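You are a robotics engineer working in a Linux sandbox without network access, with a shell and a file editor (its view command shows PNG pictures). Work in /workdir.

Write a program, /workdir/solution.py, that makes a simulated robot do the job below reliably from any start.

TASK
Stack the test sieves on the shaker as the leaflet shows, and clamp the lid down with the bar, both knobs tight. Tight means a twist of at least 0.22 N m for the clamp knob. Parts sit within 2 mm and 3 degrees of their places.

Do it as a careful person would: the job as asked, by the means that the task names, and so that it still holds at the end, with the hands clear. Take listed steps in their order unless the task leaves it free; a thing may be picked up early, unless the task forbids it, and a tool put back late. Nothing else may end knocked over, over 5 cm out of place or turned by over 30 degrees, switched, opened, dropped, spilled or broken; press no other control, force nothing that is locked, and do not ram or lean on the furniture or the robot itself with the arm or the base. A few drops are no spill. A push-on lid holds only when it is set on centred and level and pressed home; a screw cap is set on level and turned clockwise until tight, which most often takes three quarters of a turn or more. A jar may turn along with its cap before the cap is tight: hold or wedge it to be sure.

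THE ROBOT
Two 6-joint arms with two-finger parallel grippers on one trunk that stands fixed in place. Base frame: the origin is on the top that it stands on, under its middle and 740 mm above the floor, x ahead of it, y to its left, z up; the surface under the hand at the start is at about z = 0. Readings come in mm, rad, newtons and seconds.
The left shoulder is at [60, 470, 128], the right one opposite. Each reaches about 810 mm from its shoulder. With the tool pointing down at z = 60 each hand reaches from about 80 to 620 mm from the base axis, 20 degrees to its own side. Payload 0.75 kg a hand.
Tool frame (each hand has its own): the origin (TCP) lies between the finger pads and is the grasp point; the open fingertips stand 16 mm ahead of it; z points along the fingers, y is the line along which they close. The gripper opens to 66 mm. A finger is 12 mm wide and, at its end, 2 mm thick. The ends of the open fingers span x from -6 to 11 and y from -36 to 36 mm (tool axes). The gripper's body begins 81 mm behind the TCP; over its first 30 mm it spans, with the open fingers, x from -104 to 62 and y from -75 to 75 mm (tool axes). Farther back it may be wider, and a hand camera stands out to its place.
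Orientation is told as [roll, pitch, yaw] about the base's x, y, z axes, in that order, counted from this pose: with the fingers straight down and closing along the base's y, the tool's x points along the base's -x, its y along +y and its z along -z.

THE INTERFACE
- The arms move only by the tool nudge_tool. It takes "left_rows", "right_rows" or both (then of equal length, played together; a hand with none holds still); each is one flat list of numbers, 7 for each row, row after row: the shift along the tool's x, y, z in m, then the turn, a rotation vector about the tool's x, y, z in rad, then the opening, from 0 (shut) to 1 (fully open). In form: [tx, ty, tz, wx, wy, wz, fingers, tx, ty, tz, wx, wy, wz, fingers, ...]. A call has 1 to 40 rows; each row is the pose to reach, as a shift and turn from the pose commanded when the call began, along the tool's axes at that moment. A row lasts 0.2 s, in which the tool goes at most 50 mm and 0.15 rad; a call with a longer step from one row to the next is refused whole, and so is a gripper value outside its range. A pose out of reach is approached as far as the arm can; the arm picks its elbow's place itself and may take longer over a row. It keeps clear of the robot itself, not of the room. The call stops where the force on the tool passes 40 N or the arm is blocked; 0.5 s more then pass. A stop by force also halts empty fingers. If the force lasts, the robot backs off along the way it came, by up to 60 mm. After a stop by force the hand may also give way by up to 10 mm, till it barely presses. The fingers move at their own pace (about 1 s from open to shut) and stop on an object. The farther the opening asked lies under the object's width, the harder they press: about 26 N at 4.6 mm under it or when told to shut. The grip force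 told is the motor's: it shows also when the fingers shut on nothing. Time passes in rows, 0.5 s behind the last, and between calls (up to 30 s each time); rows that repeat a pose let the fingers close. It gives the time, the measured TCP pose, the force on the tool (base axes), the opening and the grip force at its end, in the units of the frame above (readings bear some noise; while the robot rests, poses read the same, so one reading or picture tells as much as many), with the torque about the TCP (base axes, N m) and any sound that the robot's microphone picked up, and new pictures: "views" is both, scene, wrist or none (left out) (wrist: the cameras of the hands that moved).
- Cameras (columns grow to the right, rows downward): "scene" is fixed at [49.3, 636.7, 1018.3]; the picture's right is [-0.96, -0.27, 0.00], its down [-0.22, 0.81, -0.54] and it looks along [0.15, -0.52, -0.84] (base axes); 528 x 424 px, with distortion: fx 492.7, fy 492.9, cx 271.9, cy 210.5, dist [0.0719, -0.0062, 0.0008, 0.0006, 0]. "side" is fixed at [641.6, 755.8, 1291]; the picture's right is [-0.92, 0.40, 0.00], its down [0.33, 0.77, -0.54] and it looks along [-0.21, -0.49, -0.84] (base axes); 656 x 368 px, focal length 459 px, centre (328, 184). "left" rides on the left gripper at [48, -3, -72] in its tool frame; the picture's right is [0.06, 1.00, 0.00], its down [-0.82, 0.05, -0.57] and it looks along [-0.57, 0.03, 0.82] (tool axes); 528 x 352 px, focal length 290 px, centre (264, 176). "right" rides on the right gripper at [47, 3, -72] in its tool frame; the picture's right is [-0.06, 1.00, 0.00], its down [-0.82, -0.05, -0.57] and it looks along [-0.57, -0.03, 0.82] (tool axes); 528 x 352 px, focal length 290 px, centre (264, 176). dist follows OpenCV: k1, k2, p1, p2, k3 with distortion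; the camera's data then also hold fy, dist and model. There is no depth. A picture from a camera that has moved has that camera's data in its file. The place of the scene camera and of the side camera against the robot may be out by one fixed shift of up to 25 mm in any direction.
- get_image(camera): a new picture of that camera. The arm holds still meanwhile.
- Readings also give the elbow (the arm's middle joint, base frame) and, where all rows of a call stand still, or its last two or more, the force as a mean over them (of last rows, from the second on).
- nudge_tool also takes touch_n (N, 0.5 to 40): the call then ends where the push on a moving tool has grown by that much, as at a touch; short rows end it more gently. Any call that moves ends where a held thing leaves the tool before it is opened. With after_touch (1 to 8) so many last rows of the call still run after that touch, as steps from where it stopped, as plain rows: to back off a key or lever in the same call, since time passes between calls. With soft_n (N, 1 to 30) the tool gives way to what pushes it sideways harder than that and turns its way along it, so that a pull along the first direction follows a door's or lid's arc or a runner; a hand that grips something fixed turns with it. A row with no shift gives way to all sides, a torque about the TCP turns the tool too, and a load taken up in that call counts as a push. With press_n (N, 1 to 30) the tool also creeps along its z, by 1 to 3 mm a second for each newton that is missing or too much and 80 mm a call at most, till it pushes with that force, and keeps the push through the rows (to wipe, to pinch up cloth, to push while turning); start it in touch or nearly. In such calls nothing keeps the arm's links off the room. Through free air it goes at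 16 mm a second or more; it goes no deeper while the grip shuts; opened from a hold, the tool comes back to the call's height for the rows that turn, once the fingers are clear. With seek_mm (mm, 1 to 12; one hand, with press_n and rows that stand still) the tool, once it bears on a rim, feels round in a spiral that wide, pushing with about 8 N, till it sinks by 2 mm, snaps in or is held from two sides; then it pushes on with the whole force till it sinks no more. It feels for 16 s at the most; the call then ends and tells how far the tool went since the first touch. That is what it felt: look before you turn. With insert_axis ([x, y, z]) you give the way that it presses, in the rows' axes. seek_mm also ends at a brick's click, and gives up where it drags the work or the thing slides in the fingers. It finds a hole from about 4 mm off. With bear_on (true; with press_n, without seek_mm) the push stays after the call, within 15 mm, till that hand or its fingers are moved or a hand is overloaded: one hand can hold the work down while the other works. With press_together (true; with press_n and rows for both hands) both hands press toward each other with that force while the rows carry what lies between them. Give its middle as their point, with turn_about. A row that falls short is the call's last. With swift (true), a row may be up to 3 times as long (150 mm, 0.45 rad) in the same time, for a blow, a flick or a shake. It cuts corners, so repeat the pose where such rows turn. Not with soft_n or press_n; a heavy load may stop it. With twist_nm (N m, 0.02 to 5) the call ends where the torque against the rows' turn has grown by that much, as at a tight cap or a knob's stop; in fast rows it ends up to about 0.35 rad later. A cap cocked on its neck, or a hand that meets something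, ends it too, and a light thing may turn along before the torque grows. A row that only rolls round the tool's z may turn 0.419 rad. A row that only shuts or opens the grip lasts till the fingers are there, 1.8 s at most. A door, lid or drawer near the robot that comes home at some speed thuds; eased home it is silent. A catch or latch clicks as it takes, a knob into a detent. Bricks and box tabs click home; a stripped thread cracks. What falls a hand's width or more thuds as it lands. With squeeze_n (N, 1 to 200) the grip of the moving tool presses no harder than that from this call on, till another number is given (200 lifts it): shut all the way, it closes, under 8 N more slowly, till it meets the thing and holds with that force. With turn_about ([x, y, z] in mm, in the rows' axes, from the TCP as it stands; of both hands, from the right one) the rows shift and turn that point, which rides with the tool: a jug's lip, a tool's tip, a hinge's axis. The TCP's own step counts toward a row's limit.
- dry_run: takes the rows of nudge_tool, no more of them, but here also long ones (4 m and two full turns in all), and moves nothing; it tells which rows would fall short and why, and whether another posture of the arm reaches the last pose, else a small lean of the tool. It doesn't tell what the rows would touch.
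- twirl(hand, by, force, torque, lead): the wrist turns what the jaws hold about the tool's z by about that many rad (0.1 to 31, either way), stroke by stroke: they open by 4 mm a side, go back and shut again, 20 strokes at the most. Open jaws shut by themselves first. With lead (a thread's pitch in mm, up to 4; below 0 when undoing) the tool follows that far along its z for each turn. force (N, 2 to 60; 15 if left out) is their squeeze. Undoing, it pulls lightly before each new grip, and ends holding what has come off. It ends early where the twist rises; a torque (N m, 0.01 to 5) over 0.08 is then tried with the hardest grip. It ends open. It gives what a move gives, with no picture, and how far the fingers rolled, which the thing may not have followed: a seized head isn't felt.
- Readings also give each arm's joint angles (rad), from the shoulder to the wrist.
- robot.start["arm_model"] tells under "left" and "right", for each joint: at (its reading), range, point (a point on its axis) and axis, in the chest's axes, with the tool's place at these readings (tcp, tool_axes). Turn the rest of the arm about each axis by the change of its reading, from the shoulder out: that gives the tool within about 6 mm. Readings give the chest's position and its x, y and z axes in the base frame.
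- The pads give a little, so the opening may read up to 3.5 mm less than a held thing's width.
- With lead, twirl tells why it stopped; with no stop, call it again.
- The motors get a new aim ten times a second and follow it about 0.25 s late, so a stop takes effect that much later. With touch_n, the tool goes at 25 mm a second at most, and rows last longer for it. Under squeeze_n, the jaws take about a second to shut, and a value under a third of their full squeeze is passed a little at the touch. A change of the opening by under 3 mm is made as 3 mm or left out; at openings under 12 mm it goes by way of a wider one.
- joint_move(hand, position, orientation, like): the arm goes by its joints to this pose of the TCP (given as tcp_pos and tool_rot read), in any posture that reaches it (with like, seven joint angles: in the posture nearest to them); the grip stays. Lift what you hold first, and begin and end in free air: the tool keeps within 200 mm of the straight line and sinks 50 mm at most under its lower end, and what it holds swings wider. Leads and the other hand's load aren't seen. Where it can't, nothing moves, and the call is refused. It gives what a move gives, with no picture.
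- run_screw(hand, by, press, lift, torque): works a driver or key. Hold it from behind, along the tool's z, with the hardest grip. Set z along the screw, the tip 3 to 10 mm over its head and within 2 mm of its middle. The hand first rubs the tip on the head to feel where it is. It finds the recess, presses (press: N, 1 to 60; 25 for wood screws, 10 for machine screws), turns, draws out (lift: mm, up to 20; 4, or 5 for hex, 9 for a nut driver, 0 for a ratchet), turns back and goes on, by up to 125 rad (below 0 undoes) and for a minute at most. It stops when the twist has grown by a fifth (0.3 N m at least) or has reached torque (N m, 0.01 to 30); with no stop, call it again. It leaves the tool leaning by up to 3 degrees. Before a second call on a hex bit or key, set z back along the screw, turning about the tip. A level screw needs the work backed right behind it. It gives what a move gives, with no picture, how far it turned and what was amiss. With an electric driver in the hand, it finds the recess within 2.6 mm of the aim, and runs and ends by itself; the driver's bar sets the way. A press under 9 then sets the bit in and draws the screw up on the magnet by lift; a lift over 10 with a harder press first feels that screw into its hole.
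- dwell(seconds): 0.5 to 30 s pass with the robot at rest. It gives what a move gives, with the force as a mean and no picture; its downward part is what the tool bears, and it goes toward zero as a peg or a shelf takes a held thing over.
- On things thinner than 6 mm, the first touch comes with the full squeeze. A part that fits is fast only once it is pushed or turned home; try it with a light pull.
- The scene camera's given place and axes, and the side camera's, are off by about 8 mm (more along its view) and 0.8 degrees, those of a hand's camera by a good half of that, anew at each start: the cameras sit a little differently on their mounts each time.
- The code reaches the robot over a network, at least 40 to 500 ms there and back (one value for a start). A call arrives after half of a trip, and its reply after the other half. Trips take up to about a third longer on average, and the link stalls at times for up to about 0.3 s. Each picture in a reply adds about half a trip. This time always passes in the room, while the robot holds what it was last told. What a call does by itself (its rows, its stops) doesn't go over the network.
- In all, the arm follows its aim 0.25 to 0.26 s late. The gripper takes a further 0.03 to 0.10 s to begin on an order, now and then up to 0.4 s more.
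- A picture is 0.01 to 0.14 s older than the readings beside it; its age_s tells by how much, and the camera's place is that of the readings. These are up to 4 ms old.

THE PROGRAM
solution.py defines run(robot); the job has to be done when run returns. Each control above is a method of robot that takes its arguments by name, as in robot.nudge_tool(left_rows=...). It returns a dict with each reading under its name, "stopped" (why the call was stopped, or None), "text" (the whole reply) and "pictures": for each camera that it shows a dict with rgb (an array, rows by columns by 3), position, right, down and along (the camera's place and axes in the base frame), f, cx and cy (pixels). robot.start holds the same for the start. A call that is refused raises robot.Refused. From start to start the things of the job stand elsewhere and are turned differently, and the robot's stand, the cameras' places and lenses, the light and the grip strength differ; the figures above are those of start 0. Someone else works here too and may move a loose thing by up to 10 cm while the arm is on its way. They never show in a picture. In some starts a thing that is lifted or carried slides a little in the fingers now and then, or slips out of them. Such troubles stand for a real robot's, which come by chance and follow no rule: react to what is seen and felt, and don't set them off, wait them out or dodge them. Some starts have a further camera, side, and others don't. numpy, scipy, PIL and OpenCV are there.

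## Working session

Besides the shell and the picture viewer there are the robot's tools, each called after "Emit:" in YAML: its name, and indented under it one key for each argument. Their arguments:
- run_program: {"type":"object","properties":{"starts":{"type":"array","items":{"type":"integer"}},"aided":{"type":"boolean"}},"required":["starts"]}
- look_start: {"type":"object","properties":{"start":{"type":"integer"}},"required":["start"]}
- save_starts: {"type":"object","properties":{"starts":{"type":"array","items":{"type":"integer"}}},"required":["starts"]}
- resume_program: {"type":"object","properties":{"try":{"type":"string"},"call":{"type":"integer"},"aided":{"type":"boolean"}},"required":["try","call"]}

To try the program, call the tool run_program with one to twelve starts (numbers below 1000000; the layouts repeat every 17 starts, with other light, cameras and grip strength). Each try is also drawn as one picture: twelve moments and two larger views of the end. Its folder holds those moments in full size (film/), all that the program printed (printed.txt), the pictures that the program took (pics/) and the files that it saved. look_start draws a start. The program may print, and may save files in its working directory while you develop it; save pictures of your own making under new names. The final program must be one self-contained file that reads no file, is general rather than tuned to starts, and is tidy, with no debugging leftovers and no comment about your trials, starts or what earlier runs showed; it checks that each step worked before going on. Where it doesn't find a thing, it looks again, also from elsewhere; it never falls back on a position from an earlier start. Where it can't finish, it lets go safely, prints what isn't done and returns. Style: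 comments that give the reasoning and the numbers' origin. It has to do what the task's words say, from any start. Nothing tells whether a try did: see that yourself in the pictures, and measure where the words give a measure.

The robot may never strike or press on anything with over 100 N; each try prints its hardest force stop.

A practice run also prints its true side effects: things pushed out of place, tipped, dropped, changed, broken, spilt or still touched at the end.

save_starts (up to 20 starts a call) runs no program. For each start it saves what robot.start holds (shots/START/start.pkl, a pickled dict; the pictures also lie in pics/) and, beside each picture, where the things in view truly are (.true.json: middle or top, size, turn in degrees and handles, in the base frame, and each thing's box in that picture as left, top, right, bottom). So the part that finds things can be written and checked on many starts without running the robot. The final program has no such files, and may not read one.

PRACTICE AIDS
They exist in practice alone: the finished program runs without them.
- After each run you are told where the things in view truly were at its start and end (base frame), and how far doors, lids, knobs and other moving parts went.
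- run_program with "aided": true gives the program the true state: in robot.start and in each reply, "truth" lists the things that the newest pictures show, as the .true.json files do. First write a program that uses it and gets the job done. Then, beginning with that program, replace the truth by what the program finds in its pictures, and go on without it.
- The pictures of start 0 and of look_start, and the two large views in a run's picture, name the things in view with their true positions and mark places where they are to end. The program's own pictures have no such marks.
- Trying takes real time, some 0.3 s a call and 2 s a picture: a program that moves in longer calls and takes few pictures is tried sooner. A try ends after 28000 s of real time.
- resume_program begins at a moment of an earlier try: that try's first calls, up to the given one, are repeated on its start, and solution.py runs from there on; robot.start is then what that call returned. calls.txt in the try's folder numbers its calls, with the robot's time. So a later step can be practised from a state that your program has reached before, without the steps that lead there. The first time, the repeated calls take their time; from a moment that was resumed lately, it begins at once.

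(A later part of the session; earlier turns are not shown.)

```bash
cd /workdir && ls -la . src dev && cat src/a_geom.py src/b_arm.py
```

```text
.:
total 48
drwxr-xr-x  9 agent agent 4096 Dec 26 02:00 .
drwxr-xr-x 22 root  root  4096 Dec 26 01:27 ..
drwxr-xr-x  2 agent agent 4096 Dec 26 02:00 dev
-rw-r--r--  1 agent agent  703 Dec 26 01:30 mont.py
drwxr-xr-x  2 agent agent 4096 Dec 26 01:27 pics
drwxr-xr-x  9 agent agent 4096 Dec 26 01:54 runs
drwxr-xr-x 19 agent agent 4096 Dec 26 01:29 shots
-rw-r--r--  1 agent agent 4462 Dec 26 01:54 solution.py
drwxr-xr-x  2 agent agent 4096 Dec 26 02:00 src
drwxr-xr-x  3 agent agent 4096 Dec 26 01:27 start0
drwxr-xr-x  2 agent agent 4096 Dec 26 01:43 tmp

dev:
total 100
drwxr-xr-x 2 agent agent 4096 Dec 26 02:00 .
drwxr-xr-x 9 agent agent 4096 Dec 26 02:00 ..
-rw-r--r-- 1 agent agent 1853 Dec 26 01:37 ba0.py
-rw-r--r-- 1 agent agent 4498 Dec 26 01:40 ba1.py
-rw-r--r-- 1 agent agent 1380 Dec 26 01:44 ba2.py
-rw-r--r-- 1 agent agent  807 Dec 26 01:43 cal0.py
-rw-r--r-- 1 agent agent 2256 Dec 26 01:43 cal1.py
-rw-r--r-- 1 agent agent 3014 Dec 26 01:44 cal2.py
-rw-r--r-- 1 agent agent 1743 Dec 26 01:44 cal3.py
-rw-r--r-- 1 agent agent 1613 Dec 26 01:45 cal4.py
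-rw-r--r-- 1 agent agent 2260 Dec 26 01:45 cal5.py
-rw-r--r-- 1 agent agent  757 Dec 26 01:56 dr.py
-rw-r--r-- 1 agent agent  534 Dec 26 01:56 dr2.py
-rw-r--r-- 1 agent agent 1483 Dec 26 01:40 ef.py
-rw-r--r-- 1 agent agent 1964 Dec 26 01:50 fr0.py
-rw-r--r-- 1 agent agent  911 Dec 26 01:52 fr1.py
-rw-r--r-- 1 agent agent 1536 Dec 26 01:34 kin.py
-rw-r--r-- 1 agent agent 1456 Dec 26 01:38 sh0.py
-rw-r--r-- 1 agent agent 3231 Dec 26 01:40 shk.py
-rw-r--r-- 1 agent agent 1642 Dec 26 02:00 t_shk.py
-rw-r--r-- 1 agent agent 3472 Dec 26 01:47 x0.py
-rw-r--r-- 1 agent agent 1151 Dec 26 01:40 x2.py
-rw-r--r-- 1 agent agent  859 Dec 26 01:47 x3.py
-rw-r--r-- 1 agent agent  990 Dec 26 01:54 x4.py

src:
total 44
drwxr-xr-x 2 agent agent  4096 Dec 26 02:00 .
drwxr-xr-x 9 agent agent  4096 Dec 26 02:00 ..
-rw-r--r-- 1 agent agent  2808 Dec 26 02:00 a_geom.py
-rw-r--r-- 1 agent agent 11682 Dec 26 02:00 b_arm.py
-rw-r--r-- 1 agent agent  8188 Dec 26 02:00 c_view.py
-rw-r--r-- 1 agent agent  8731 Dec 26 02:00 d_shaker.py
import cv2
import numpy as np
from scipy.optimize import least_squares
from scipy.spatial.transform import Rotation

# ---------------------------------------------------------------- poses

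UP = np.array([0.0, 0.0, 1.0])
FINGERS_DOWN = np.diag([-1.0, 1.0, -1.0])  # the tool's axes at roll = pitch = yaw = 0


class Failure(Exception):
    """A step did not work; the text says which."""


def turn(axis, angle):
    """Rotation matrices about x (0), y (1) or z (2), for one angle or an array of them."""
    angle = np.asarray(angle, float)
    i, j = (axis + 1) % 3, (axis + 2) % 3
    m = np.zeros(angle.shape + (3, 3))
    m[..., axis, axis] = 1.0
    m[..., i, i] = m[..., j, j] = np.cos(angle)
    m[..., j, i] = np.sin(angle)
    m[..., i, j] = -np.sin(angle)
    return m


def from_rotvec(w):
    return Rotation.from_rotvec(w).as_matrix()


def to_rotvec(m):
    return Rotation.from_matrix(m).as_rotvec()


def unit(v):
    return v / (np.linalg.norm(v, axis=-1, keepdims=True) + 1e-12)


class Pose:
    """A place p (mm) and axes R (columns), or an array of such."""

    def __init__(self, p=(0, 0, 0), R=np.eye(3)):
        p, R = np.asarray(p, float), np.asarray(R, float)
        shape = np.broadcast_shapes(p.shape[:-1], R.shape[:-2])
        self.p, self.R = np.broadcast_to(p, shape + (3,)), np.broadcast_to(R, shape + (3, 3))

    def __matmul__(self, other):
        return Pose(self.p + np.einsum("...ij,...j->...i", self.R, other.p), self.R @ other.R)

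    def __getitem__(self, index):
        return Pose(self.p[index], self.R[index])

    def __call__(self, points):
        """Points (n, 3) of this frame, in the outer one."""
        return self.p[..., None, :] + points @ np.swapaxes(self.R, -1, -2)

    def inverse(self):
        back = np.swapaxes(self.R, -1, -2)
        return Pose(-np.einsum("...ij,...j->...i", back, self.p), back)

    def shifted(self, by):
        return Pose(self.p + by, self.R)

    def moved(self, twist):
        """Shifted by twist[:3] and turned in place by twist[3:], both in outer axes."""
        return Pose(self.p + twist[:3], from_rotvec(twist[3:]) @ self.R)

    def minus(self, other):
        """The twist that takes other to this pose."""
        return np.concatenate([self.p - other.p, to_rotvec(self.R @ np.swapaxes(other.R, -1, -2))], -1)

    def lean(self):
        """Degrees between its z and the vertical."""
        return np.degrees(np.arccos(min(1.0, abs(self.R[2, 2]))))

    def yaw(self):
        return np.arctan2(self.R[1, 0], self.R[0, 0])


def yawed(angle):
    return Pose(R=turn(2, angle))


def hand_axes(yaw, pitch=0.0, roll=0.0):
    """Axes of a hand that points down; a negative pitch swings the fingers the way its camera looks."""
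    return turn(2, yaw) @ turn(1, pitch) @ turn(0, roll) @ FINGERS_DOWN


# ---------------------------------------------------------------- the arms

FULL_OPENING = 66.0
JOINTS = [0, 1, 3, 4, 5, 6]  # the third of the seven told angles is always 0
WAIST_LIMIT = 1.33  # farther inward the controller refuses: "would meet the robot's body"
# Half of each joint's dead band, measured by stepping it to and fro (degrees).
DEAD_BAND = np.radians([0.22, 0.72, 0.25, 0.12, 0.18, 0.2])
ROW_MM, ROW_RAD = 30.0, 0.11  # top pace: leaves room under a row's limits for the dead-band jumps

# An arm's calibration: joint zeros (6), the hand camera's error (6), the base's pose in the
# shaker's frame (6), and the give of shoulder, elbow and wrist per metre of overhang (3).
ZERO, MOUNT, BASE, GIVE = slice(0, 6), slice(6, 12), slice(12, 18), slice(18, 21)
# Spread of each before any picture, after the robot's description.  The waist's zero is the
# same thing as a turn of the base, and the base's x, y and yaw are wholly open.
CALIBRATION_SPREAD = np.array([1e-4, 0.015, 0.015, 0.08, 0.03, 0.08, 4, 4, 4, 0.007, 0.007, 0.007,
                               300, 300, 1.5, 0.003, 0.003, 0.5, 0.01, 0.01, 0.01])


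class Chain:
    """Nominal kinematics of one arm, sized from robot.start["arm_model"]."""

    def __init__(self, start, name):
        model = start["arm_model"][name]
        points, axes = np.array(model["point"]), np.array(model["axis"])
        self.sign = np.sign(axes[0, 2])  # the left arm's waist and roll joints count the other way
        self.shoulder = points[1] + start["chest position"]
        self.upper = np.linalg.norm(points[3] - points[1])
        self.fore = np.linalg.norm(points[5] - points[3])
        self.hand = np.linalg.norm(model["tcp"] - points[5])
        reach = points[3] - points[1]
        waist = self.sign * model["at"][0]
        # The upper arm is cranked: at a reading of 0 it already leans forward by this much.
        self.crank = np.arctan2(reach[0] * np.cos(waist) + reach[1] * np.sin(waist), reach[2]) - model["at"][1]
        self.low, self.high = np.array(model["range"])[JOINTS].T
        self.high[0] = WAIST_LIMIT

    def links(self, q):
        """Elbow, wrist and tool pose for joint angles (..., 6)."""
        s = self.sign
        R = turn(2, s * q[..., 0]) @ turn(1, q[..., 1] + self.crank)
        elbow = self.shoulder + self.upper * R[..., 2]
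        R = R @ turn(1, q[..., 2] - self.crank)
        wrist = elbow + self.fore * R[..., 2]
        R = R @ turn(2, s * q[..., 3]) @ turn(1, q[..., 4])
        return elbow, wrist, Pose(wrist + self.hand * R[..., 2], R @ turn(2, s * q[..., 5]))

    def forward(self, q):
        return self.links(q)[2]

    def inverse(self, pose):
        """Elbow-up joint angles for a pose or an array of them; NaN where it is too far."""
        s = self.sign
        w = pose.p - self.hand * pose.R[..., 2] - self.shoulder
        waist, out = np.arctan2(w[..., 1], w[..., 0]), np.hypot(w[..., 0], w[..., 1])
        cos = (out ** 2 + w[..., 2] ** 2 - self.upper ** 2 - self.fore ** 2) / (2 * self.upper * self.fore)
        bend = np.arccos(np.where(np.abs(cos) < 1, cos, np.nan))
        lean = np.arctan2(out, w[..., 2]) - np.arctan2(self.fore * np.sin(bend), self.upper + self.fore * np.cos(bend))
        m = np.swapaxes(turn(2, waist) @ turn(1, lean + bend), -1, -2) @ pose.R
        return np.stack([s * waist, lean - self.crank, bend + self.crank, s * np.arctan2(m[..., 1, 2], m[..., 0, 2]),
                         np.arccos(np.clip(m[..., 2, 2], -1, 1)), s * np.arctan2(m[..., 2, 1], -m[..., 2, 0])], -1)

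    def jacobian(self, q):
        return self.forward(q + 1e-5 * np.eye(6)).minus(self.forward(q)).T / 1e-5

    def slack(self, q):
        """How far (rad) the nearest joint is from its end, a straight elbow counting as one."""
        ends = np.minimum(q - self.low, self.high - q).min(-1)
        return np.nan_to_num(np.minimum(ends, (q[..., 2] - self.crank) / 3), nan=-1.0)


class Arm:
    """One arm: where it truly is, given its calibration, and how to get it somewhere exactly.

    Joint angles q are always the motors'; poses are true ones, in the shaker's frame.
    """

    def __init__(self, robot, name):
        self.robot, self.name = robot, name
        self.chain = Chain(robot.start, name)
        self.calibration = np.zeros(21)
        self.sightings = []  # pictures of the shaker that the calibration rests on
        self.read(robot.start)
        self.mount = self.told_pose(robot.start).inverse() @ told_camera(robot.start["pictures"][name])
        self.opening = FULL_OPENING
        self.aim = self.q.copy()  # the joint angles that stand commanded
        self.way = np.zeros(6)  # which side of its dead band each joint was last driven to
        self.droop = np.zeros(6)  # aim minus reading, friction apart
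        self.band = DEAD_BAND.copy()
        self.held = None  # the Part in the fingers

    # -- where it is

    def told_pose(self, reply):
        return Pose(reply[self.name + "_tcp_pos"], hand_axes(*reply[self.name + "_tool_rot"][::-1]))

    def read(self, reply):
        """Take the joint angles from a reply; the told TCP pose has noise of its own and halves theirs."""
        q = np.array(reply[self.name + "_joint angles"])[JOINTS]
        weight = np.array([5.0] * 3 + [1300.0] * 3)  # 0.2 mm and 0.75 mrad of noise
        system = np.vstack([self.chain.jacobian(q) * weight[:, None], 1400 * np.eye(6)])
        gap = self.told_pose(reply).minus(self.chain.forward(q)) * weight
        self.q = q + np.linalg.lstsq(system, np.r_[gap, np.zeros(6)], rcond=None)[0]
        self.width = reply[self.name + "_width"]
        self.reply = reply

    def joint_error(self, q, calibration):
        """True minus read joint angles."""
        pitch = np.cumsum(q[..., [1, 2, 4]], -1) + [self.chain.crank, 0, 0]
        overhang = np.cumsum((np.sin(pitch) * [0.3, 0.3, 0.12])[..., ::-1], -1)[..., ::-1]
        error = np.zeros(q.shape) + calibration[ZERO]
        error[..., [1, 2, 4]] += calibration[GIVE] * overhang
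        return error

    def base(self, calibration=None):
        return Pose().moved((self.calibration if calibration is None else calibration)[BASE])

    def pose_at(self, q, calibration=None):
        calibration = self.calibration if calibration is None else calibration
        return self.base(calibration) @ self.chain.forward(q + self.joint_error(q, calibration))

    def camera_in_hand(self, calibration=None):
        return self.mount.moved((self.calibration if calibration is None else calibration)[MOUNT])

    def angles_for(self, pose):
        true = self.chain.inverse(self.base().inverse() @ pose)
        return true - self.joint_error(true - self.calibration[ZERO], self.calibration)

    @property
    def pose(self):
        return self.pose_at(self.q)

    @property
    def shoulder(self):
        return self.base()(self.chain.shoulder[None])[0]

    # -- moving

    def send(self, aims, **options):
        """Command a row for each of the joint aims.  Returns why they were cut short, or None."""
        while len(aims):
            poses = self.chain.forward(self.aim).inverse() @ self.chain.forward(aims)
            turns = Rotation.from_matrix(poses.R)
            # A call's turns must stay under half a circle, or they would run the other way round.
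            count = min(40, int(np.argmax(np.r_[turns.magnitude() > 2.8, True])))
            rows = np.c_[poses.p / 1000, turns.as_rotvec(), np.full(len(aims), self.opening / FULL_OPENING)]
            reply = self.robot.nudge_tool(**{self.name + "_rows": rows[:count].ravel().tolist()}, **options)
            self.read(reply)
            self.aim, aims = aims[count - 1], aims[count:]
            trouble = reply["stopped"] or next((reply[key] for key in reply if "out of reach" in key), None)
            if trouble:
                self.lose_aim()
                return trouble
        return None

    def lose_aim(self):
        """After a stop, the controller aims at about where the arm is."""
        self.aim, self.way = self.q.copy(), np.zeros(6)

    def follow(self, path, rest=2, **options):
        """Run through the joint angles of path, each joint aimed one dead band ahead of its motion."""
        aims, last = [], self.q
        for q in path:
            self.way = np.clip(self.way + (q - last) / np.radians(0.04), -1, 1)
            aims.append(q + self.droop + self.way * self.band)
            last = q
        # After a stop or a change of droop, the first aim may lie farther off than a row can go.
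        jump = self.chain.forward(aims[0]).minus(self.chain.forward(self.aim))
        extra = int(max(np.linalg.norm(jump[:3]) / 48, np.linalg.norm(jump[3:]) / 0.14))
        lead_in = [self.aim + (aims[0] - self.aim) * (k + 1) / (extra + 1) for k in range(extra)]
        return self.send(np.array(lead_in + aims + [aims[-1]] * rest), **options)

    def eased(self, angles_along, pace):
        """Joint angles, one set a row, along a curve over 0..1: gentle at both ends, at most pace mm a row."""
        poses = self.chain.forward(angles_along(np.linspace(0, 1, 13)))
        steps = poses[1:].minus(poses[:-1])
        rows = 12 * max(np.linalg.norm(steps[:, :3], axis=1).max() / pace,
                        np.linalg.norm(steps[:, 3:], axis=1).max() / ROW_RAD)
        speed = np.ones(int(np.ceil(rows)) + 2)
        speed[0] = speed[-1] = 0.35
        speed[1] = speed[-2] = 0.7
        return angles_along(np.cumsum(speed) / speed.sum())

    def swing(self, q, pace=ROW_MM):
        """Go to the joint angles q, all joints in step."""
        first = self.q
        return self.follow(self.eased(lambda t: first + t[:, None] * (q - first), pace), rest=1)

    def slide(self, pose, pace=10.0, **options):
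        """Go to the pose in a straight line."""
        first = self.pose
        twist = pose.minus(first)

        def along(t):
            q = self.angles_for(Pose(first.p + t[:, None] * twist[:3], from_rotvec(t[:, None] * twist[3:]) @ first.R))
            # A stretched arm may start just outside what the model reaches: go by the joints there.
            return np.where(np.isnan(q), self.q + t[:, None] * (self.angles_for(pose) - self.q), q)

        if self.chain.slack(self.angles_for(pose)) <= 0:
            return "out of reach"
        return self.follow(self.eased(along, pace), **options)

    def learn_droop(self, pose):
        """Having aimed at this pose in free air, put most of the miss down to droop."""
        self.droop = self.droop + 0.8 * np.clip(self.angles_for(pose) - self.q, -0.012, 0.012)

    def settle(self, pose, within=0.5, tries=6, pace=10.0):
        """Slide to the pose and correct until it is met.  True if it is.

        Height gets three times the tolerance: it is the coarsest axis, and contact ends a descent anyway.
        """
        for _ in range(tries):
            if self.slide(pose, pace):
                return False
            miss = self.pose.minus(pose)
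            if max(np.hypot(*miss[:2]), abs(miss[2]) / 3, 50 * np.linalg.norm(miss[3:])) < within:
                return True
            self.learn_droop(pose)
        return False

    def grip(self, opening, **options):
        """Set the fingers' opening (mm); a row that does only that lasts until they are there."""
        self.opening = opening
        return self.send(np.array([self.aim] * 3), **options)

    def look(self):
        return View(self, self.robot.get_image(camera=self.name)["pictures"][self.name])


def told_camera(picture):
    axes = np.array([picture["right"], picture["down"], picture["along"]]).T
    return Pose(picture["position"], Rotation.from_matrix(axes).as_matrix())
```

```bash
cd /workdir && cat src/c_view.py src/d_shaker.py; cat dev/t_shk.py; cat mont.py
```

```text
# ---------------------------------------------------------------- pictures

ANY, DARK, COLOUR = range(3)  # what an edge is known by: any step, dark inside, the thing's colour inside


def sample(image, uv):
    """Bilinear values of an image at pixel places (rows, columns, 2)."""
    uv = uv.astype(np.float32)
    return cv2.remap(image, uv[..., 0], uv[..., 1], cv2.INTER_LINEAR, borderMode=cv2.BORDER_REPLICATE)


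class View:
    """A picture from a hand's camera, placed by that arm's present calibration."""

    def __init__(self, arm, picture):
        self.arm, self.q, self.width = arm, arm.q.copy(), arm.width
        self.image = cv2.GaussianBlur(np.asarray(picture["rgb"], np.float32), (0, 0), 0.7)
        self.f = picture["f"]
        self.centre = np.array([picture["cx"], picture["cy"]]) - 0.5  # pixel centres lie on whole numbers
        self.free = self.beside_fingers()

    @property
    def camera(self):
        return self.arm.pose_at(self.q) @ self.arm.camera_in_hand()

    def pixels(self, points, camera=None):
        camera = camera or self.camera
        local = (points - camera.p) @ camera.R
        return np.where(local[..., 2:] > 5, local[..., :2] / np.maximum(local[..., 2:], 5) * self.f + self.centre, -1e4)

    def rays(self, uv):
        return unit(np.concatenate([(uv - self.centre) / self.f, np.ones(uv.shape[:-1] + (1,))], -1) @ self.camera.R.T)

    def on_plane(self, uv, height):
        eye, rays = self.camera.p, self.rays(uv)
        return eye + rays * ((height - eye[2]) / np.minimum(rays[..., 2], -1e-3))[..., None]

    def beside_fingers(self):
        """1 where the picture shows the room and not the fingers."""
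        free = np.ones(self.image.shape[:2], np.uint8)
        free[[0, 1, -2, -1]] = free[:, [0, 1, -2, -1]] = 0
        # One finger's outline as its camera sees it, in tool axes, from the pad's face outward.
        outline = np.array([[7.5, 0, 16], [-5, 0, 16], [-10, 0, -50], [10, 0, -66], [10, 300, -66],
                            [-8, 300, 16], [-8, 62, 16]])
        for side in (-1, 1):
            corners = self.pixels((outline + [0, self.width / 2, 0]) * [1, side, 1], self.arm.camera_in_hand())
            cv2.fillPoly(free, [np.int32(corners)], 0)
        # Until the camera's seat is calibrated, the outline may be some 4 mm off.
        return cv2.erode(free, np.ones((7, 7) if len(self.arm.sightings) > 3 else (25, 25), np.uint8))

    def sees(self, uv):
        at = np.clip(np.rint(uv).astype(int), 0, np.array(self.free.shape[::-1]) - 1)
        return self.free[at[..., 1], at[..., 0]] > 0

    def edges_near(self, uv, normals, cues, reach, likeness):
        """Along each normal, the offset (pixels) and strength of the best edge of the wanted sort."""
        offsets = np.arange(-reach - 2, reach + 2.01, 0.5)
        line = uv[:, None] + offsets[:, None] * normals[:, None]
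        across = (normals[:, ::-1] * [-1, 1])[:, None]
        profile = sum(sample(self.image, line + k * across) for k in (-1, 0, 1)) / 3
        step = profile[:, 4:-2] - profile[:, 2:-4]
        strength = np.linalg.norm(step, axis=2)
        strength[cues == DARK] = step[cues == DARK].sum(2) / np.sqrt(3)
        if likeness is not None:
            like = sample(likeness, line)
            strength[cues == COLOUR] *= np.clip(1.5 * (like[:, :-6] - like[:, 6:]), 0, 1)[cues == COLOUR]
        offsets = offsets[3:-3]
        mid = strength[:, 1:-1]
        peaks = mid * (mid >= strength[:, :-2]) * (mid >= strength[:, 2:])
        # The root keeps a strong edge farther off from outbidding a fair one close by.
        best = (np.sqrt(np.maximum(peaks, 0)) * np.exp(-0.5 * (offsets[1:-1] / reach) ** 2)).argmax(1)
        rows = np.arange(len(uv))
        a, b, c = (strength[rows, best + k] for k in range(3))
        return offsets[best + 1] + np.clip(0.25 * (a - c) / np.minimum(a - 2 * b + c, -1e-6), -0.25, 0.25), peaks[rows, best]


class Edges:
    """Points on a thing's edges in its own frame: place, direction, the way out of the thing, and cue."""

    def __init__(self, *runs):
        runs = [run for run in runs if len(run[0])]
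        self.points, self.along, self.out = (
            np.vstack([np.broadcast_to(np.asarray(run[k], float), run[0].shape) for run in runs]) for k in range(3))
        self.cues = np.concatenate([np.full(len(run[0]), run[3]) for run in runs])


class Fit:
    """A shape's pose as found in a picture, and how well the picture bears it out."""

    def __init__(self, pose, information, matched, visible, score):
        self.pose, self.information, self.matched, self.score = pose, information, matched, score
        self.share = matched / max(visible, 1)


def fit_shape(view, shape, guess, spread, reaches=(6, 4, 3, 2), likeness=None, start=None):
    """Move a shape from its guessed pose until its edges lie on the picture's.

    shape(eye) gives the Edges seen from a place in the shape's frame; spread is the guess's
    uncertainty (3 shifts, 3 turns); each pass looks for edges within the next of reaches (pixels).
    """
    camera, pose = view.camera, start or guess
    prior = np.diag(1 / np.asarray(spread, float) ** 2)
    for reach in reaches:
        edges = shape(pose.inverse()(camera.p[None])[0])
        points = pose(edges.points)
        uv = view.pixels(points, camera)
        normals = unit(view.pixels(points + 0.1 * edges.along @ pose.R.T, camera) - uv)[:, ::-1] * [1, -1]
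        outward = view.pixels(points + 0.1 * edges.out @ pose.R.T, camera) - uv
        normals *= np.where((normals * outward).sum(1) < 0, -1, 1)[:, None]
        seen = view.sees(uv)
        if seen.sum() < 8:
            return Fit(guess, np.zeros((6, 6)), 0, 1, 0.0)
        uv, normals, own = uv[seen], normals[seen], edges.points[seen]
        offset, strength = view.edges_near(uv, normals, edges.cues[seen], reach, likeness)
        found = uv + offset[:, None] * normals
        trust = np.clip((strength - 2.5) / 6, 0, 1)  # steps under 2.5 grey levels are the camera's grain
        for _ in range(4):
            points = pose(own)
            local = (points - camera.p) @ camera.R
            miss = ((local[:, :2] / local[:, 2:] * view.f + view.centre - found) * normals).sum(1)
            slope = np.c_[normals, -(normals * local[:, :2]).sum(1) / local[:, 2]] * view.f / local[:, 2:] @ camera.R.T
            jacobian = np.c_[slope, np.cross(points - pose.p, slope)]
            # Cauchy weights.  Neighbouring points err alike, so each counts as 1 px, not its true 0.3.
            weight = trust / (1 + (miss / (0.25 * reach)) ** 2)
            information = jacobian.T @ (jacobian * weight[:, None])
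            pose = pose.moved(-np.linalg.solve(information + prior,
                                               jacobian.T @ (weight * miss) + prior @ pose.minus(guess)))
    score = (trust * np.exp(-0.5 * (miss / 0.6) ** 2)).sum()
    return Fit(pose, information, int(((np.abs(miss) < 1) & (trust > 0.3)).sum()), len(miss), score)


def circle(radius, height, count=72, centre=(0, 0)):
    """Points, tangents and outward directions round a level circle."""
    angle = (np.arange(count) + 0.3) * 2 * np.pi / count
    out = np.c_[np.cos(angle), np.sin(angle), np.zeros(count)]
    return out * radius + [*centre, height], np.cross(UP, out), out


def drum_outline(eye, radius, low, high, cue, count=72, centre=(0, 0)):
    """The outline of an upright drum: its foot where the wall faces the eye, its top elsewhere."""
    points, along, out = circle(radius, high, count, centre)
    points[out @ (eye - [*centre, 0]) > radius, 2] = low
    return points, along, out, cue


def bore_outline(eye, radius, low, high, cue, count=72):
    """The outline of the floor seen down an upright bore."""
    points, along, out = circle(radius, high, count)
    points[out @ eye < radius, 2] = low
    # Keep what is seen through both ends of the bore.
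    keep = np.ones(count, bool)
    for height in (low, high):
        through = eye + (points - eye) * ((height - eye[2]) / (points[:, 2] - eye[2]))[:, None]
        keep &= np.hypot(through[:, 0], through[:, 1]) < radius + 0.05
    return points[keep], along[keep], -out[keep], cue


# ---------------------------------------------------------------- the shaker
# Its sizes (mm) are from a fit to hand-camera pictures from all sides.  Its frame, in which
# all the work is planned, lies on the bench under the ring's middle, y along the posts.

PLATE_Z, PLATE_HALF = 42.0, (55.0, 94.0)
RING_OUTER, RING_INNER, RING_TOP = 44.5, 37.2, 48.3
POST_Y, POST_RADIUS, POST_SHOULDER = 78.0, 6.9, 208.0
STUD_RADIUS, STUD_TOP = 3.8, 228.0
BODY_HALF = (72.0, 112.0)


def shaker_edges(eye, stack_top=0.0, posts=True):
    """The shaker's edges that neither a post nor a stack that high hides from the eye."""
    runs = [drum_outline(eye, RING_OUTER, PLATE_Z, RING_TOP, DARK, 60)]
    if not stack_top:
        runs.append(bore_outline(eye, RING_INNER, PLATE_Z, RING_TOP, DARK, 60))
    span = np.linspace(-0.92, 0.92, 18)[:, None]
    for side in (-1, 1):
        for axis in (0, 1):
            out, along = side * np.eye(3)[axis], np.eye(3)[1 - axis]
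            points = out * PLATE_HALF[axis] + span * along * PLATE_HALF[1 - axis] + PLATE_Z * UP
            # Where the plate's flank shows, it is darker than the top and has a second edge at its foot.
            flank = out @ eye > PLATE_HALF[axis]
            runs.append((points, along, -out, DARK) if flank else (points, along, out, ANY))
        foot = np.array([0, side * POST_Y, 0])
        toward = (eye - foot) * [1, 1, 0]
        distance = np.linalg.norm(toward)
        if not posts or distance < 20:
            continue
        toward /= distance
        across = np.cross(UP, toward)
        for radius, heights in ((POST_RADIUS, np.linspace(PLATE_Z + 20, POST_SHOULDER - 5, 20)),
                                (STUD_RADIUS, np.linspace(POST_SHOULDER + 8, STUD_TOP - 3, 3))):
            for edge in (-1, 1):
                out = toward * radius / distance + edge * across * np.sqrt(1 - (radius / distance) ** 2)
                runs.append((foot + radius * out + heights[:, None] * UP, UP, out, ANY))
    edges = Edges(*runs)
    hidden = np.zeros(len(edges.points), bool)
    for y, radius, top in ((-POST_Y, POST_RADIUS + 1.5, STUD_TOP + 3), (POST_Y, POST_RADIUS + 1.5, STUD_TOP + 3),
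                           (0, 42.0, stack_top + 1)):
        hidden |= behind_column(eye, edges.points, (0, y), radius, top)
    return Edges(*((edges.points[keep], edges.along[keep], edges.out[keep], cue)
                   for cue in (ANY, DARK) for keep in [~hidden & (edges.cues == cue)]))


def behind_column(eye, points, centre, radius, top):
    """Which of the points an upright column hides from the eye; points on the column itself are left out."""
    start, ray = points[:, :2] - centre, eye - points
    a, b = (ray[:, :2] ** 2).sum(1) + 1e-9, (ray[:, :2] * start).sum(1)
    c = (start ** 2).sum(1) - radius ** 2
    entry = (-b - np.sqrt(np.maximum(b * b - a * c, 0))) / a
    return (b * b > a * c) & (entry > 0) & (entry < 1) & (points[:, 2] + entry * ray[:, 2] < top)


def ring_candidates(view, middle, half, count):
    """Pixels where a black ring may lie on a bright plate, within half (mm) of middle; the best first."""
    cell = 2.0
    grid = flat_grid(middle, half, cell, RING_TOP - 2)
    uv = view.pixels(grid)
    seen = view.sees(uv).astype(np.float32)
    brightest = sample(view.image.max(2), uv)
    darkest = sample(view.image.min(2), uv)
    # Before calibration the ring's image may be 4 mm out of round, so take the darkest within that.
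    ring = disc_mean(cv2.erode(brightest, np.ones((5, 5), np.uint8)), seen, 39 / cell, 43 / cell)
    plate = np.minimum(disc_mean(darkest, seen, 0, 28 / cell), disc_mean(darkest, seen, 50 / cell, 54 / cell))
    score = np.nan_to_num((plate - ring) / (plate + 20), nan=-1)
    return [uv[at] for at in peaks_of(score, 0.25, 30 / cell)[:count]]


def flat_grid(middle, half, cell, height):
    """Points of a level square grid, indexed [x, y]."""
    steps = np.arange(-half, half + 1e-6, cell)
    x, y = np.meshgrid(middle[0] + steps, middle[1] + steps, indexing="ij")
    return np.dstack([x, y, np.full(x.shape, height)])


def masked_mean(image, seen, kernel, least=0.7):
    """The mean of an image under a kernel, over what is seen; NaN where too little is."""
    kernel = kernel.astype(np.float32) / kernel.sum()
    cover = cv2.filter2D(seen, -1, kernel, borderType=cv2.BORDER_CONSTANT)
    total = cv2.filter2D(image * seen, -1, kernel, borderType=cv2.BORDER_CONSTANT)
    return np.where(cover > least, total / np.maximum(cover, 1e-3), np.nan)


def disc_mean(image, seen, inner, outer, least=0.7):
    steps = np.arange(-int(outer), int(outer) + 1)
    radius = np.hypot(*np.meshgrid(steps, steps))
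    return masked_mean(image, seen, (radius >= inner) & (radius <= outer), least)


def peaks_of(score, least, apart):
    """Indices of a map's highest places that score at least least and lie apart; the best first."""
    score, found = score.copy(), []
    rows, columns = np.indices(score.shape)
    while score.max() >= least:
        at = np.unravel_index(score.argmax(), score.shape)
        found.append(at)
        score[np.hypot(rows - at[0], columns - at[1]) < apart] = -np.inf
    return found


def find_shaker(view, half, yaws):
    """The shaker's pose in a picture whose camera may be placed some degrees wrong, or None."""
    eye, best = view.camera.p, None
    spread = [40, 40, 15, 0.08, 0.08, 0.15]
    for uv in ring_candidates(view, (0, 0), half, 3):
        ring = view.on_plane(uv, RING_TOP - 2)
        # The ring fixes the place; the plate then gives the yaw, and the posts the lean.
        flat = max((fit_shape(view, lambda e: shaker_edges(e, posts=False), Pose(ring * [1, 1, 0], turn(2, yaw)),
                              spread, (9, 7, 5, 3, 2)) for yaw in yaws), key=lambda fit: fit.score)
        if flat.share < 0.5:
            continue
        pivot = flat.pose(np.array([[0, 0, PLATE_Z]]))[0]
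        sideways = unit(np.cross(UP, pivot - eye))
        for lean in np.radians([[0, 0], [2, 0], [-2, 0], [0, 2], [0, -2]]):
            R = from_rotvec(lean[0] * sideways + lean[1] * np.cross(sideways, UP)) @ flat.pose.R
            fit = fit_shape(view, shaker_edges, flat.pose, spread, (5, 4, 3, 2, 2), start=Pose(pivot - PLATE_Z * R[:, 2], R))
            if best is None or fit.score > best.score:
                best = fit
    return best if best and best.share > 0.65 and best.matched > 120 else None


class Sighting:
    """The shaker's pose relative to a hand's camera in one picture, with its weight."""

    def __init__(self, view, fit, stack_top=0.0):
        self.view, self.stack_top = view, stack_top
        self.take(fit)

    def take(self, fit):
        camera = self.view.camera
        self.in_camera = camera.inverse() @ fit.pose
        # The readings' own noise (0.2 mm, 0.7 mrad at the camera) adds to the fit's.
        lever = np.eye(6)
        lever[:3, 3:] = np.cross(fit.pose.p - camera.p, np.eye(3))
        noise = lever @ np.diag([0.2] * 3 + [0.0007] * 3) ** 2 @ lever.T
        vague = np.diag([1e-4] * 3 + [1.0] * 3)
        covariance = np.linalg.inv(fit.information + vague) + noise
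        # Kept in the shaker's own axes, so that it outlasts changes of the calibration.
        axes = np.kron(np.eye(2), fit.pose.R)
        self.whiten = np.linalg.inv(np.linalg.cholesky(axes.T @ covariance @ axes))


def recalibrate(arm, passes=1):
    """Fit the arm's calibration so that all its sightings put the shaker at the origin.

    Between passes each picture is fitted anew from where the others place it, which gets it off wrong edges.
    """
    q = np.array([s.view.q for s in arm.sightings])
    centre = np.zeros(21)
    centre[BASE] = arm.calibration[BASE] * [1, 1, 0, 0, 0, 1]
    for index in range(passes):
        if index:
            for s in arm.sightings:
                s.take(fit_shape(s.view, lambda eye: shaker_edges(eye, s.stack_top), Pose(),
                                 [5, 5, 5, 0.02, 0.02, 0.02], (3, 2, 1.5)))
        seen = Pose([s.in_camera.p for s in arm.sightings], [s.in_camera.R for s in arm.sightings])
        whiten = np.array([s.whiten for s in arm.sightings])

        def misfit(calibration):
            shaker = arm.pose_at(q, calibration) @ arm.camera_in_hand(calibration) @ seen
            each = np.einsum("nij,nj->ni", whiten, shaker.minus(Pose()))
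            # A picture that disagrees with the rest by over 4 sigma counts for less and less.
            size = (each ** 2).sum(1, keepdims=True) / 16 + 1e-9
            return np.r_[(each * np.sqrt(np.log1p(size) / size)).ravel(), (calibration - centre) / CALIBRATION_SPREAD]

        arm.calibration = least_squares(misfit, arm.calibration, x_scale=np.minimum(CALIBRATION_SPREAD, 10), max_nfev=40).x

import sys,pickle,time; sys.path.insert(0,'.')
exec(''.join(open(f'src/{n}.py').read() for n in ('a_geom','b_arm','c_view','d_shaker')))
np.set_printoptions(precision=2,suppress=True,linewidth=200)
class Rb: pass
for run in sys.argv[1:]:
  L=pickle.load(open(f'runs/{run}/log.pkl','rb')); r=Rb(); r.start=L[0][2]
  for h in ('left','right'):
    arm=Arm(r,h); arm.calibration[12:14]=[-327,-20]; t=time.time(); S=[]
    for n,k,o in L[1:]:
        if h not in o.get('pictures',{}): continue
        arm.read(o); v=View(arm,o['pictures'][h]); f=find_shaker(v,80,[0,-.1,.1])
        if f is None: print('none'); continue
        S.append(Sighting(v,f))
    raw=[s.in_camera for s in S]; print(time.time()-t)
    arm.sightings=S[:7]
    for i in range(1,8): arm.sightings=S[:i]; recalibrate(arm)
    recalibrate(arm,3); c7=arm.calibration.copy()
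    arm.sightings=S; recalibrate(arm,3)
    print(run,h,np.degrees(arm.calibration[ZERO]),arm.calibration[6:9],np.degrees(arm.calibration[9:12]),arm.calibration[12:15],np.degrees(arm.calibration[15:]))
    sc=np.array([1,1,1,57.3,57.3,57.3])
    e=np.array([(s.view.camera@x).minus(Pose()) for s,x in zip(S,raw)])*sc; print('  raw rms',e.std(0),'max',abs(e).max(0))
    e=np.array([(s.view.camera@s.in_camera).minus(Pose()) for s in S])*sc; print('  ref rms',e.std(0),'max',abs(e).max(0),'chi',np.sqrt(np.mean([(s.whiten@(x/sc))**2 for s,x in zip(S,e)])))
    P=Pose([[-40,0,70],[-40,0,200],[0,-78*arm.chain.sign,244],[0,-350*arm.chain.sign,30]],hand_axes(1.2*arm.chain.sign,-.3))
    q=arm.angles_for(P); print('  7 views vs all',arm.pose_at(q,c7).p-P.p if 0 else (arm.pose_at(q,c7).p-P.p).ravel())
import sys, numpy as np, pickle
from PIL import Image, ImageDraw
def mont(ims, cols, out, scale=1, labels=None):
    w=max(i.shape[1] for i in ims); h=max(i.shape[0] for i in ims)
    rows=(len(ims)+cols-1)//cols
    M=np.zeros((rows*h,cols*w,3),np.uint8)
    for k,i in enumerate(ims):
        if i.ndim==2: i=np.dstack([i]*3)
        M[(k//cols)*h:(k//cols)*h+i.shape[0],(k%cols)*w:(k%cols)*w+i.shape[1]]=i[...,:3]
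    im=Image.fromarray(M)
    if scale!=1: im=im.resize((int(im.width*scale),int(im.height*scale)),Image.LANCZOS)
    if labels:
        d=ImageDraw.Draw(im)
        for k,l in enumerate(labels): d.text(((k%cols)*w*scale+3,(k//cols)*h*scale+3),str(l),fill=(255,255,0))
    im.save(out)
```

```bash
cd /workdir && cat dev/x0.py; cat dev/x4.py; cat shots/0/pics/*side.true.json 2>/dev/null | head -c 5000; ls shots/0 shots/0/pics runs runs/005_start0 | head -60
```

```text
import numpy as np
from scipy.spatial.transform import Rotation as Rot
R0=np.diag([-1.,1,-1])
def rpy2R(r): return Rot.from_euler('xyz',r).as_matrix()@R0
def R2rpy(R): return Rot.from_matrix(R@R0).as_euler('xyz')
def rv(R): return Rot.from_matrix(R).as_rotvec()
def ex(w): return Rot.from_rotvec(w).as_matrix()
def Rz(a): c,s=np.cos(a),np.sin(a); return np.array([[c,-s,0],[s,c,0],[0,0,1.]])
def Ry(a): c,s=np.cos(a),np.sin(a); return np.array([[c,0,s],[0,1.,0],[-s,0,c]])
def Rx(a): c,s=np.cos(a),np.sin(a); return np.array([[1.,0,0],[0,c,-s],[0,s,c]])
SG={'left':-1,'right':1}
LO=np.array([-3.054,-1.815,0.035,-3.054,-1.8326,-3.054]); HI=np.array([3.054,1.2217,3.1067,3.054,2.199,3.054])
def fk(h,q):
    s=SG[h]; p=np.array([60,-470*s,128.])
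    R=Rz(s*q[0])@Ry(q[1]); p=p+R@[59.55,0,300]
    R=R@Ry(q[2]); p=p+R@[0,0,300.]
    R=R@Rz(s*q[3])@Ry(q[4]); p=p+R@[0,0,199.74]
    return p,R@Rz(s*q[5])
def ik(h,p,R):
    s=SG[h]; w=p-R[:,2]*199.74-[60,-470*s,128.]
    a=np.arctan2(w[1],w[0]); r=np.hypot(w[0],w[1]); d=np.hypot(r,w[2])
    L1=np.hypot(59.55,300); off=np.arctan2(59.55,300)
    c=(d*d-L1*L1-300**2)/(2*L1*300)
    if abs(c)>1: return None
    e=np.arccos(c)
    q2=np.arctan2(r,w[2])-np.arctan2(300*np.sin(e),L1+300*np.cos(e))-off
    q3=e+off
    M=(Rz(a)@Ry(q2+q3)).T@R
    return np.array([s*a,q2,q3,s*np.arctan2(M[1,2],M[0,2]),np.arccos(np.clip(M[2,2],-1,1)),s*np.arctan2(M[2,1],-M[2,0])])
def q6(o,h): return np.array(o[h+'_joint angles'])[[0,1,3,4,5,6]]
np.set_printoptions(precision=3,suppress=True,linewidth=200)
import pickle, os, time
class X:
    def __init__(s,robot):
        s.r=robot; s.last=robot.start; s.log=[('start',{},robot.start)]
        s.cmd={h:s.pose(h) for h in ('left','right')}
        s.g={h:min(1,s.last[h+'_width']/66) for h in ('left','right')}
    def pose(s,h): return np.array(s.last[h+'_tcp_pos'],float),rpy2R(s.last[h+'_tool_rot'])
    def call(s,name,tag='',**k):
        o=getattr(s.r,name)(**k)
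        s.log.append((name+':'+tag,dict(k,cmd=dict(s.cmd)),o))
        if 'left_tcp_pos' in o: s.last=o
        return o
    def pic(s,c,tag=''): return s.call('get_image',tag,camera=c)
    def go(s,h,p,R,g=None,step=30,hold=2,views='none',tag='',**k):
        p0,Rc=s.cmd[h]; p=np.array(p,float)
        q=ik(h,p,R)
        if q is None or (q<LO).any() or (q>HI).any():
            s.say(tag,'UNREACH',p,q); return
        if g is not None: s.g[h]=g
        d=Rc.T@(p-p0); w=rv(Rc.T@R)
        n=int(max(1,np.ceil(np.linalg.norm(d)/step),np.ceil(np.linalg.norm(w)/0.12)))
        rows=[]
        for i in list(range(1,n+1))+[n]*hold:
            rows+=list(d*i/n/1000)+list(w*i/n)+[s.g[h]]
        if views!='none': k['views']=views
        s.cmd[h]=(p,R)
        o=s.call('nudge_tool',tag,**{h+'_rows':[float(v) for v in rows]},**k)
        q,Q=s.pose(h)
        odd=[(a,b) for a,b in o.items() if 'reach' in a or 'sound' in a]
        s.say(tag,h,'t',o['time_s'],'cmd',p,'err',q-p,'rot',np.degrees(rv(Q@R.T)),'F',o[h+'_force'],'w',o[h+'_width'],o[h+'_grasp_force'],o['stopped'],odd)
        if odd or o['stopped']: s.cmd[h]=(q,Q)
        return o
    def look(s,h,t,d,yaw,pitch,up=12,**k):
        R=P(0,pitch,yaw); a=np.radians(35-up)
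        return s.go(h,np.array(t)-R@(np.array([-np.sin(a),0,np.cos(a)])*d+[47.5,0,-71]),R,views='wrist',**k)
    def say(s,*a): print(*a,file=open('say.txt','a'))
    def save(s):
        pickle.dump(s.log,open('log.pkl','wb'))
def P(r=0,p=0,y=0): return rpy2R(np.radians([r,p,y]))
def run(robot):
    x=X(robot); rng=np.random.default_rng(0); out=[]
    try:
        x.go('left',[300,470,326],P()); x.go('right',[300,-470,326],P())
        n=0
        while n<700:
            h='right' if n%2 else 'left'; s=SG[h]
            p=np.array([rng.uniform(20,330),s*rng.uniform(-400,120),rng.uniform(20,300)])
            az=np.arctan2(p[1]+470*s,p[0]-60)
            R=Rz(az)@Ry(-np.radians(rng.choice([0,0,15,30])))@Rz(rng.uniform(-2.5,2.5))@R0
            q=ik(h,p,R)
            if q is None or (q<LO+.05).any() or (q>HI-.05).any(): continue
            n+=1
            p0,Rc=x.cmd[h]; q0=ik(h,p0,Rc); rows=[]
            for t in (.25,.5,.75,1):
                pp,RR=fk(h,q0+t*(q-q0)); rows+=list(Rc.T@(pp-p0)/1000)+list(rv(Rc.T@RR))+[1]
            try: o=robot.dry_run(**{h+'_rows':[float(v) for v in rows]})
            except robot.Refused as e: o={'text':'REF '+str(e)}
            out.append((h,q0,q,o))
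    finally:
        pickle.dump(out,open('log.pkl','wb'))
{"time_s": 0.0, "things": [{"name": "sieve pan", "centre": [235.0, -206.0, 14.0], "size": [81.0, 81.0, 27.0], "yaw": 29.0, "tilt": 0, "foot_top_z": [0.0, 27.0], "box": [311, 116, 334, 137]}, {"name": "test sieve", "centre": [119.0, 222.0, 14.0], "size": [81.0, 81.0, 27.0], "yaw": -82.0, "tilt": 0, "foot_top_z": [0.0, 27.0], "box": [397, 199, 416, 215]}, {"name": "test sieve", "centre": [91.0, -292.0, 14.0], "size": [81.0, 81.0, 27.0], "yaw": -44.0, "tilt": 0, "foot_top_z": [0.0, 27.0], "box": [338, 88, 360, 108]}, {"name": "test sieve", "centre": [502.0, 436.0, 14.0], "size": [81.0, 81.0, 27.0], "yaw": 64.0, "tilt": 0, "foot_top_z": [0.0, 27.0], "box": [310, 308, 340, 339]}, {"name": "test sieve", "centre": [120.0, -78.0, 14.0], "size": [81.0, 81.0, 27.0], "yaw": 91.0, "tilt": 0, "foot_top_z": [0.0, 27.0], "box": [356, 131, 379, 153]}, {"name": "test sieve", "centre": [331.0, 388.0, 14.0], "size": [81.0, 81.0, 27.0], "yaw": 166.0, "tilt": 0, "foot_top_z": [0.0, 27.0], "box": [359, 269, 387, 298]}, {"name": "test sieve", "centre": [486.0, -55.0, 14.0], "size": [81.0, 81.0, 27.0], "yaw": -175.0, "tilt": 0, "foot_top_z": [0.0, 27.0], "box": [258, 171, 283, 195]}, {"name": "sieve lid", "centre": [444.0, -384.0, 13.0], "size": [80.0, 80.0, 26.0], "yaw": -140.0, "tilt": 0, "foot_top_z": [0.0, 26.0], "box": [240, 103, 262, 120]}, {"name": "clamp bar", "centre": [428.0, -215.0, 20.0], "size": [190.0, 30.0, 12.0], "yaw": -105.0, "tilt": 0, "foot_top_z": [14.0, 26.0], "box": [264, 119, 277, 165]}, {"name": "clamp knob", "centre": [460.0, 38.0, 10.0], "size": [36.0, 36.0, 20.0], "yaw": 22.0, "tilt": 0, "foot_top_z": [0.0, 20.0], "box": [282, 197, 293, 209]}, {"name": "clamp knob", "centre": [288.0, 201.0, 10.0], "size": [36.0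, 36.0, 20.0], "yaw": -38.0, "tilt": 0, "foot_top_z": [0.0, 20.0], "box": [352, 220, 364, 232]}, {"name": "bar rest", "centre": [428.0, -215.0, 7.0], "size": [112.0, 50.0, 14.0], "yaw": -105.0, "tilt": 0, "foot_top_z": [0.0, 14.0], "box": [262, 129, 279, 158]}]}runs:
002_start16
003_start0
004_start0
005_start0
005_start14
006_start0
007_start0

runs/005_start0:
calls.txt
film
film.png
log.pkl
pics
printed.txt
solution.py

shots/0:
pics
start.pkl

shots/0/pics:
000_left.json
000_left.png
000_left.true.json
000_right.json
000_right.png
000_right.true.json
000_scene.json
000_scene.png
000_scene.true.json
000_side.json
000_side.png
000_side.true.json
```

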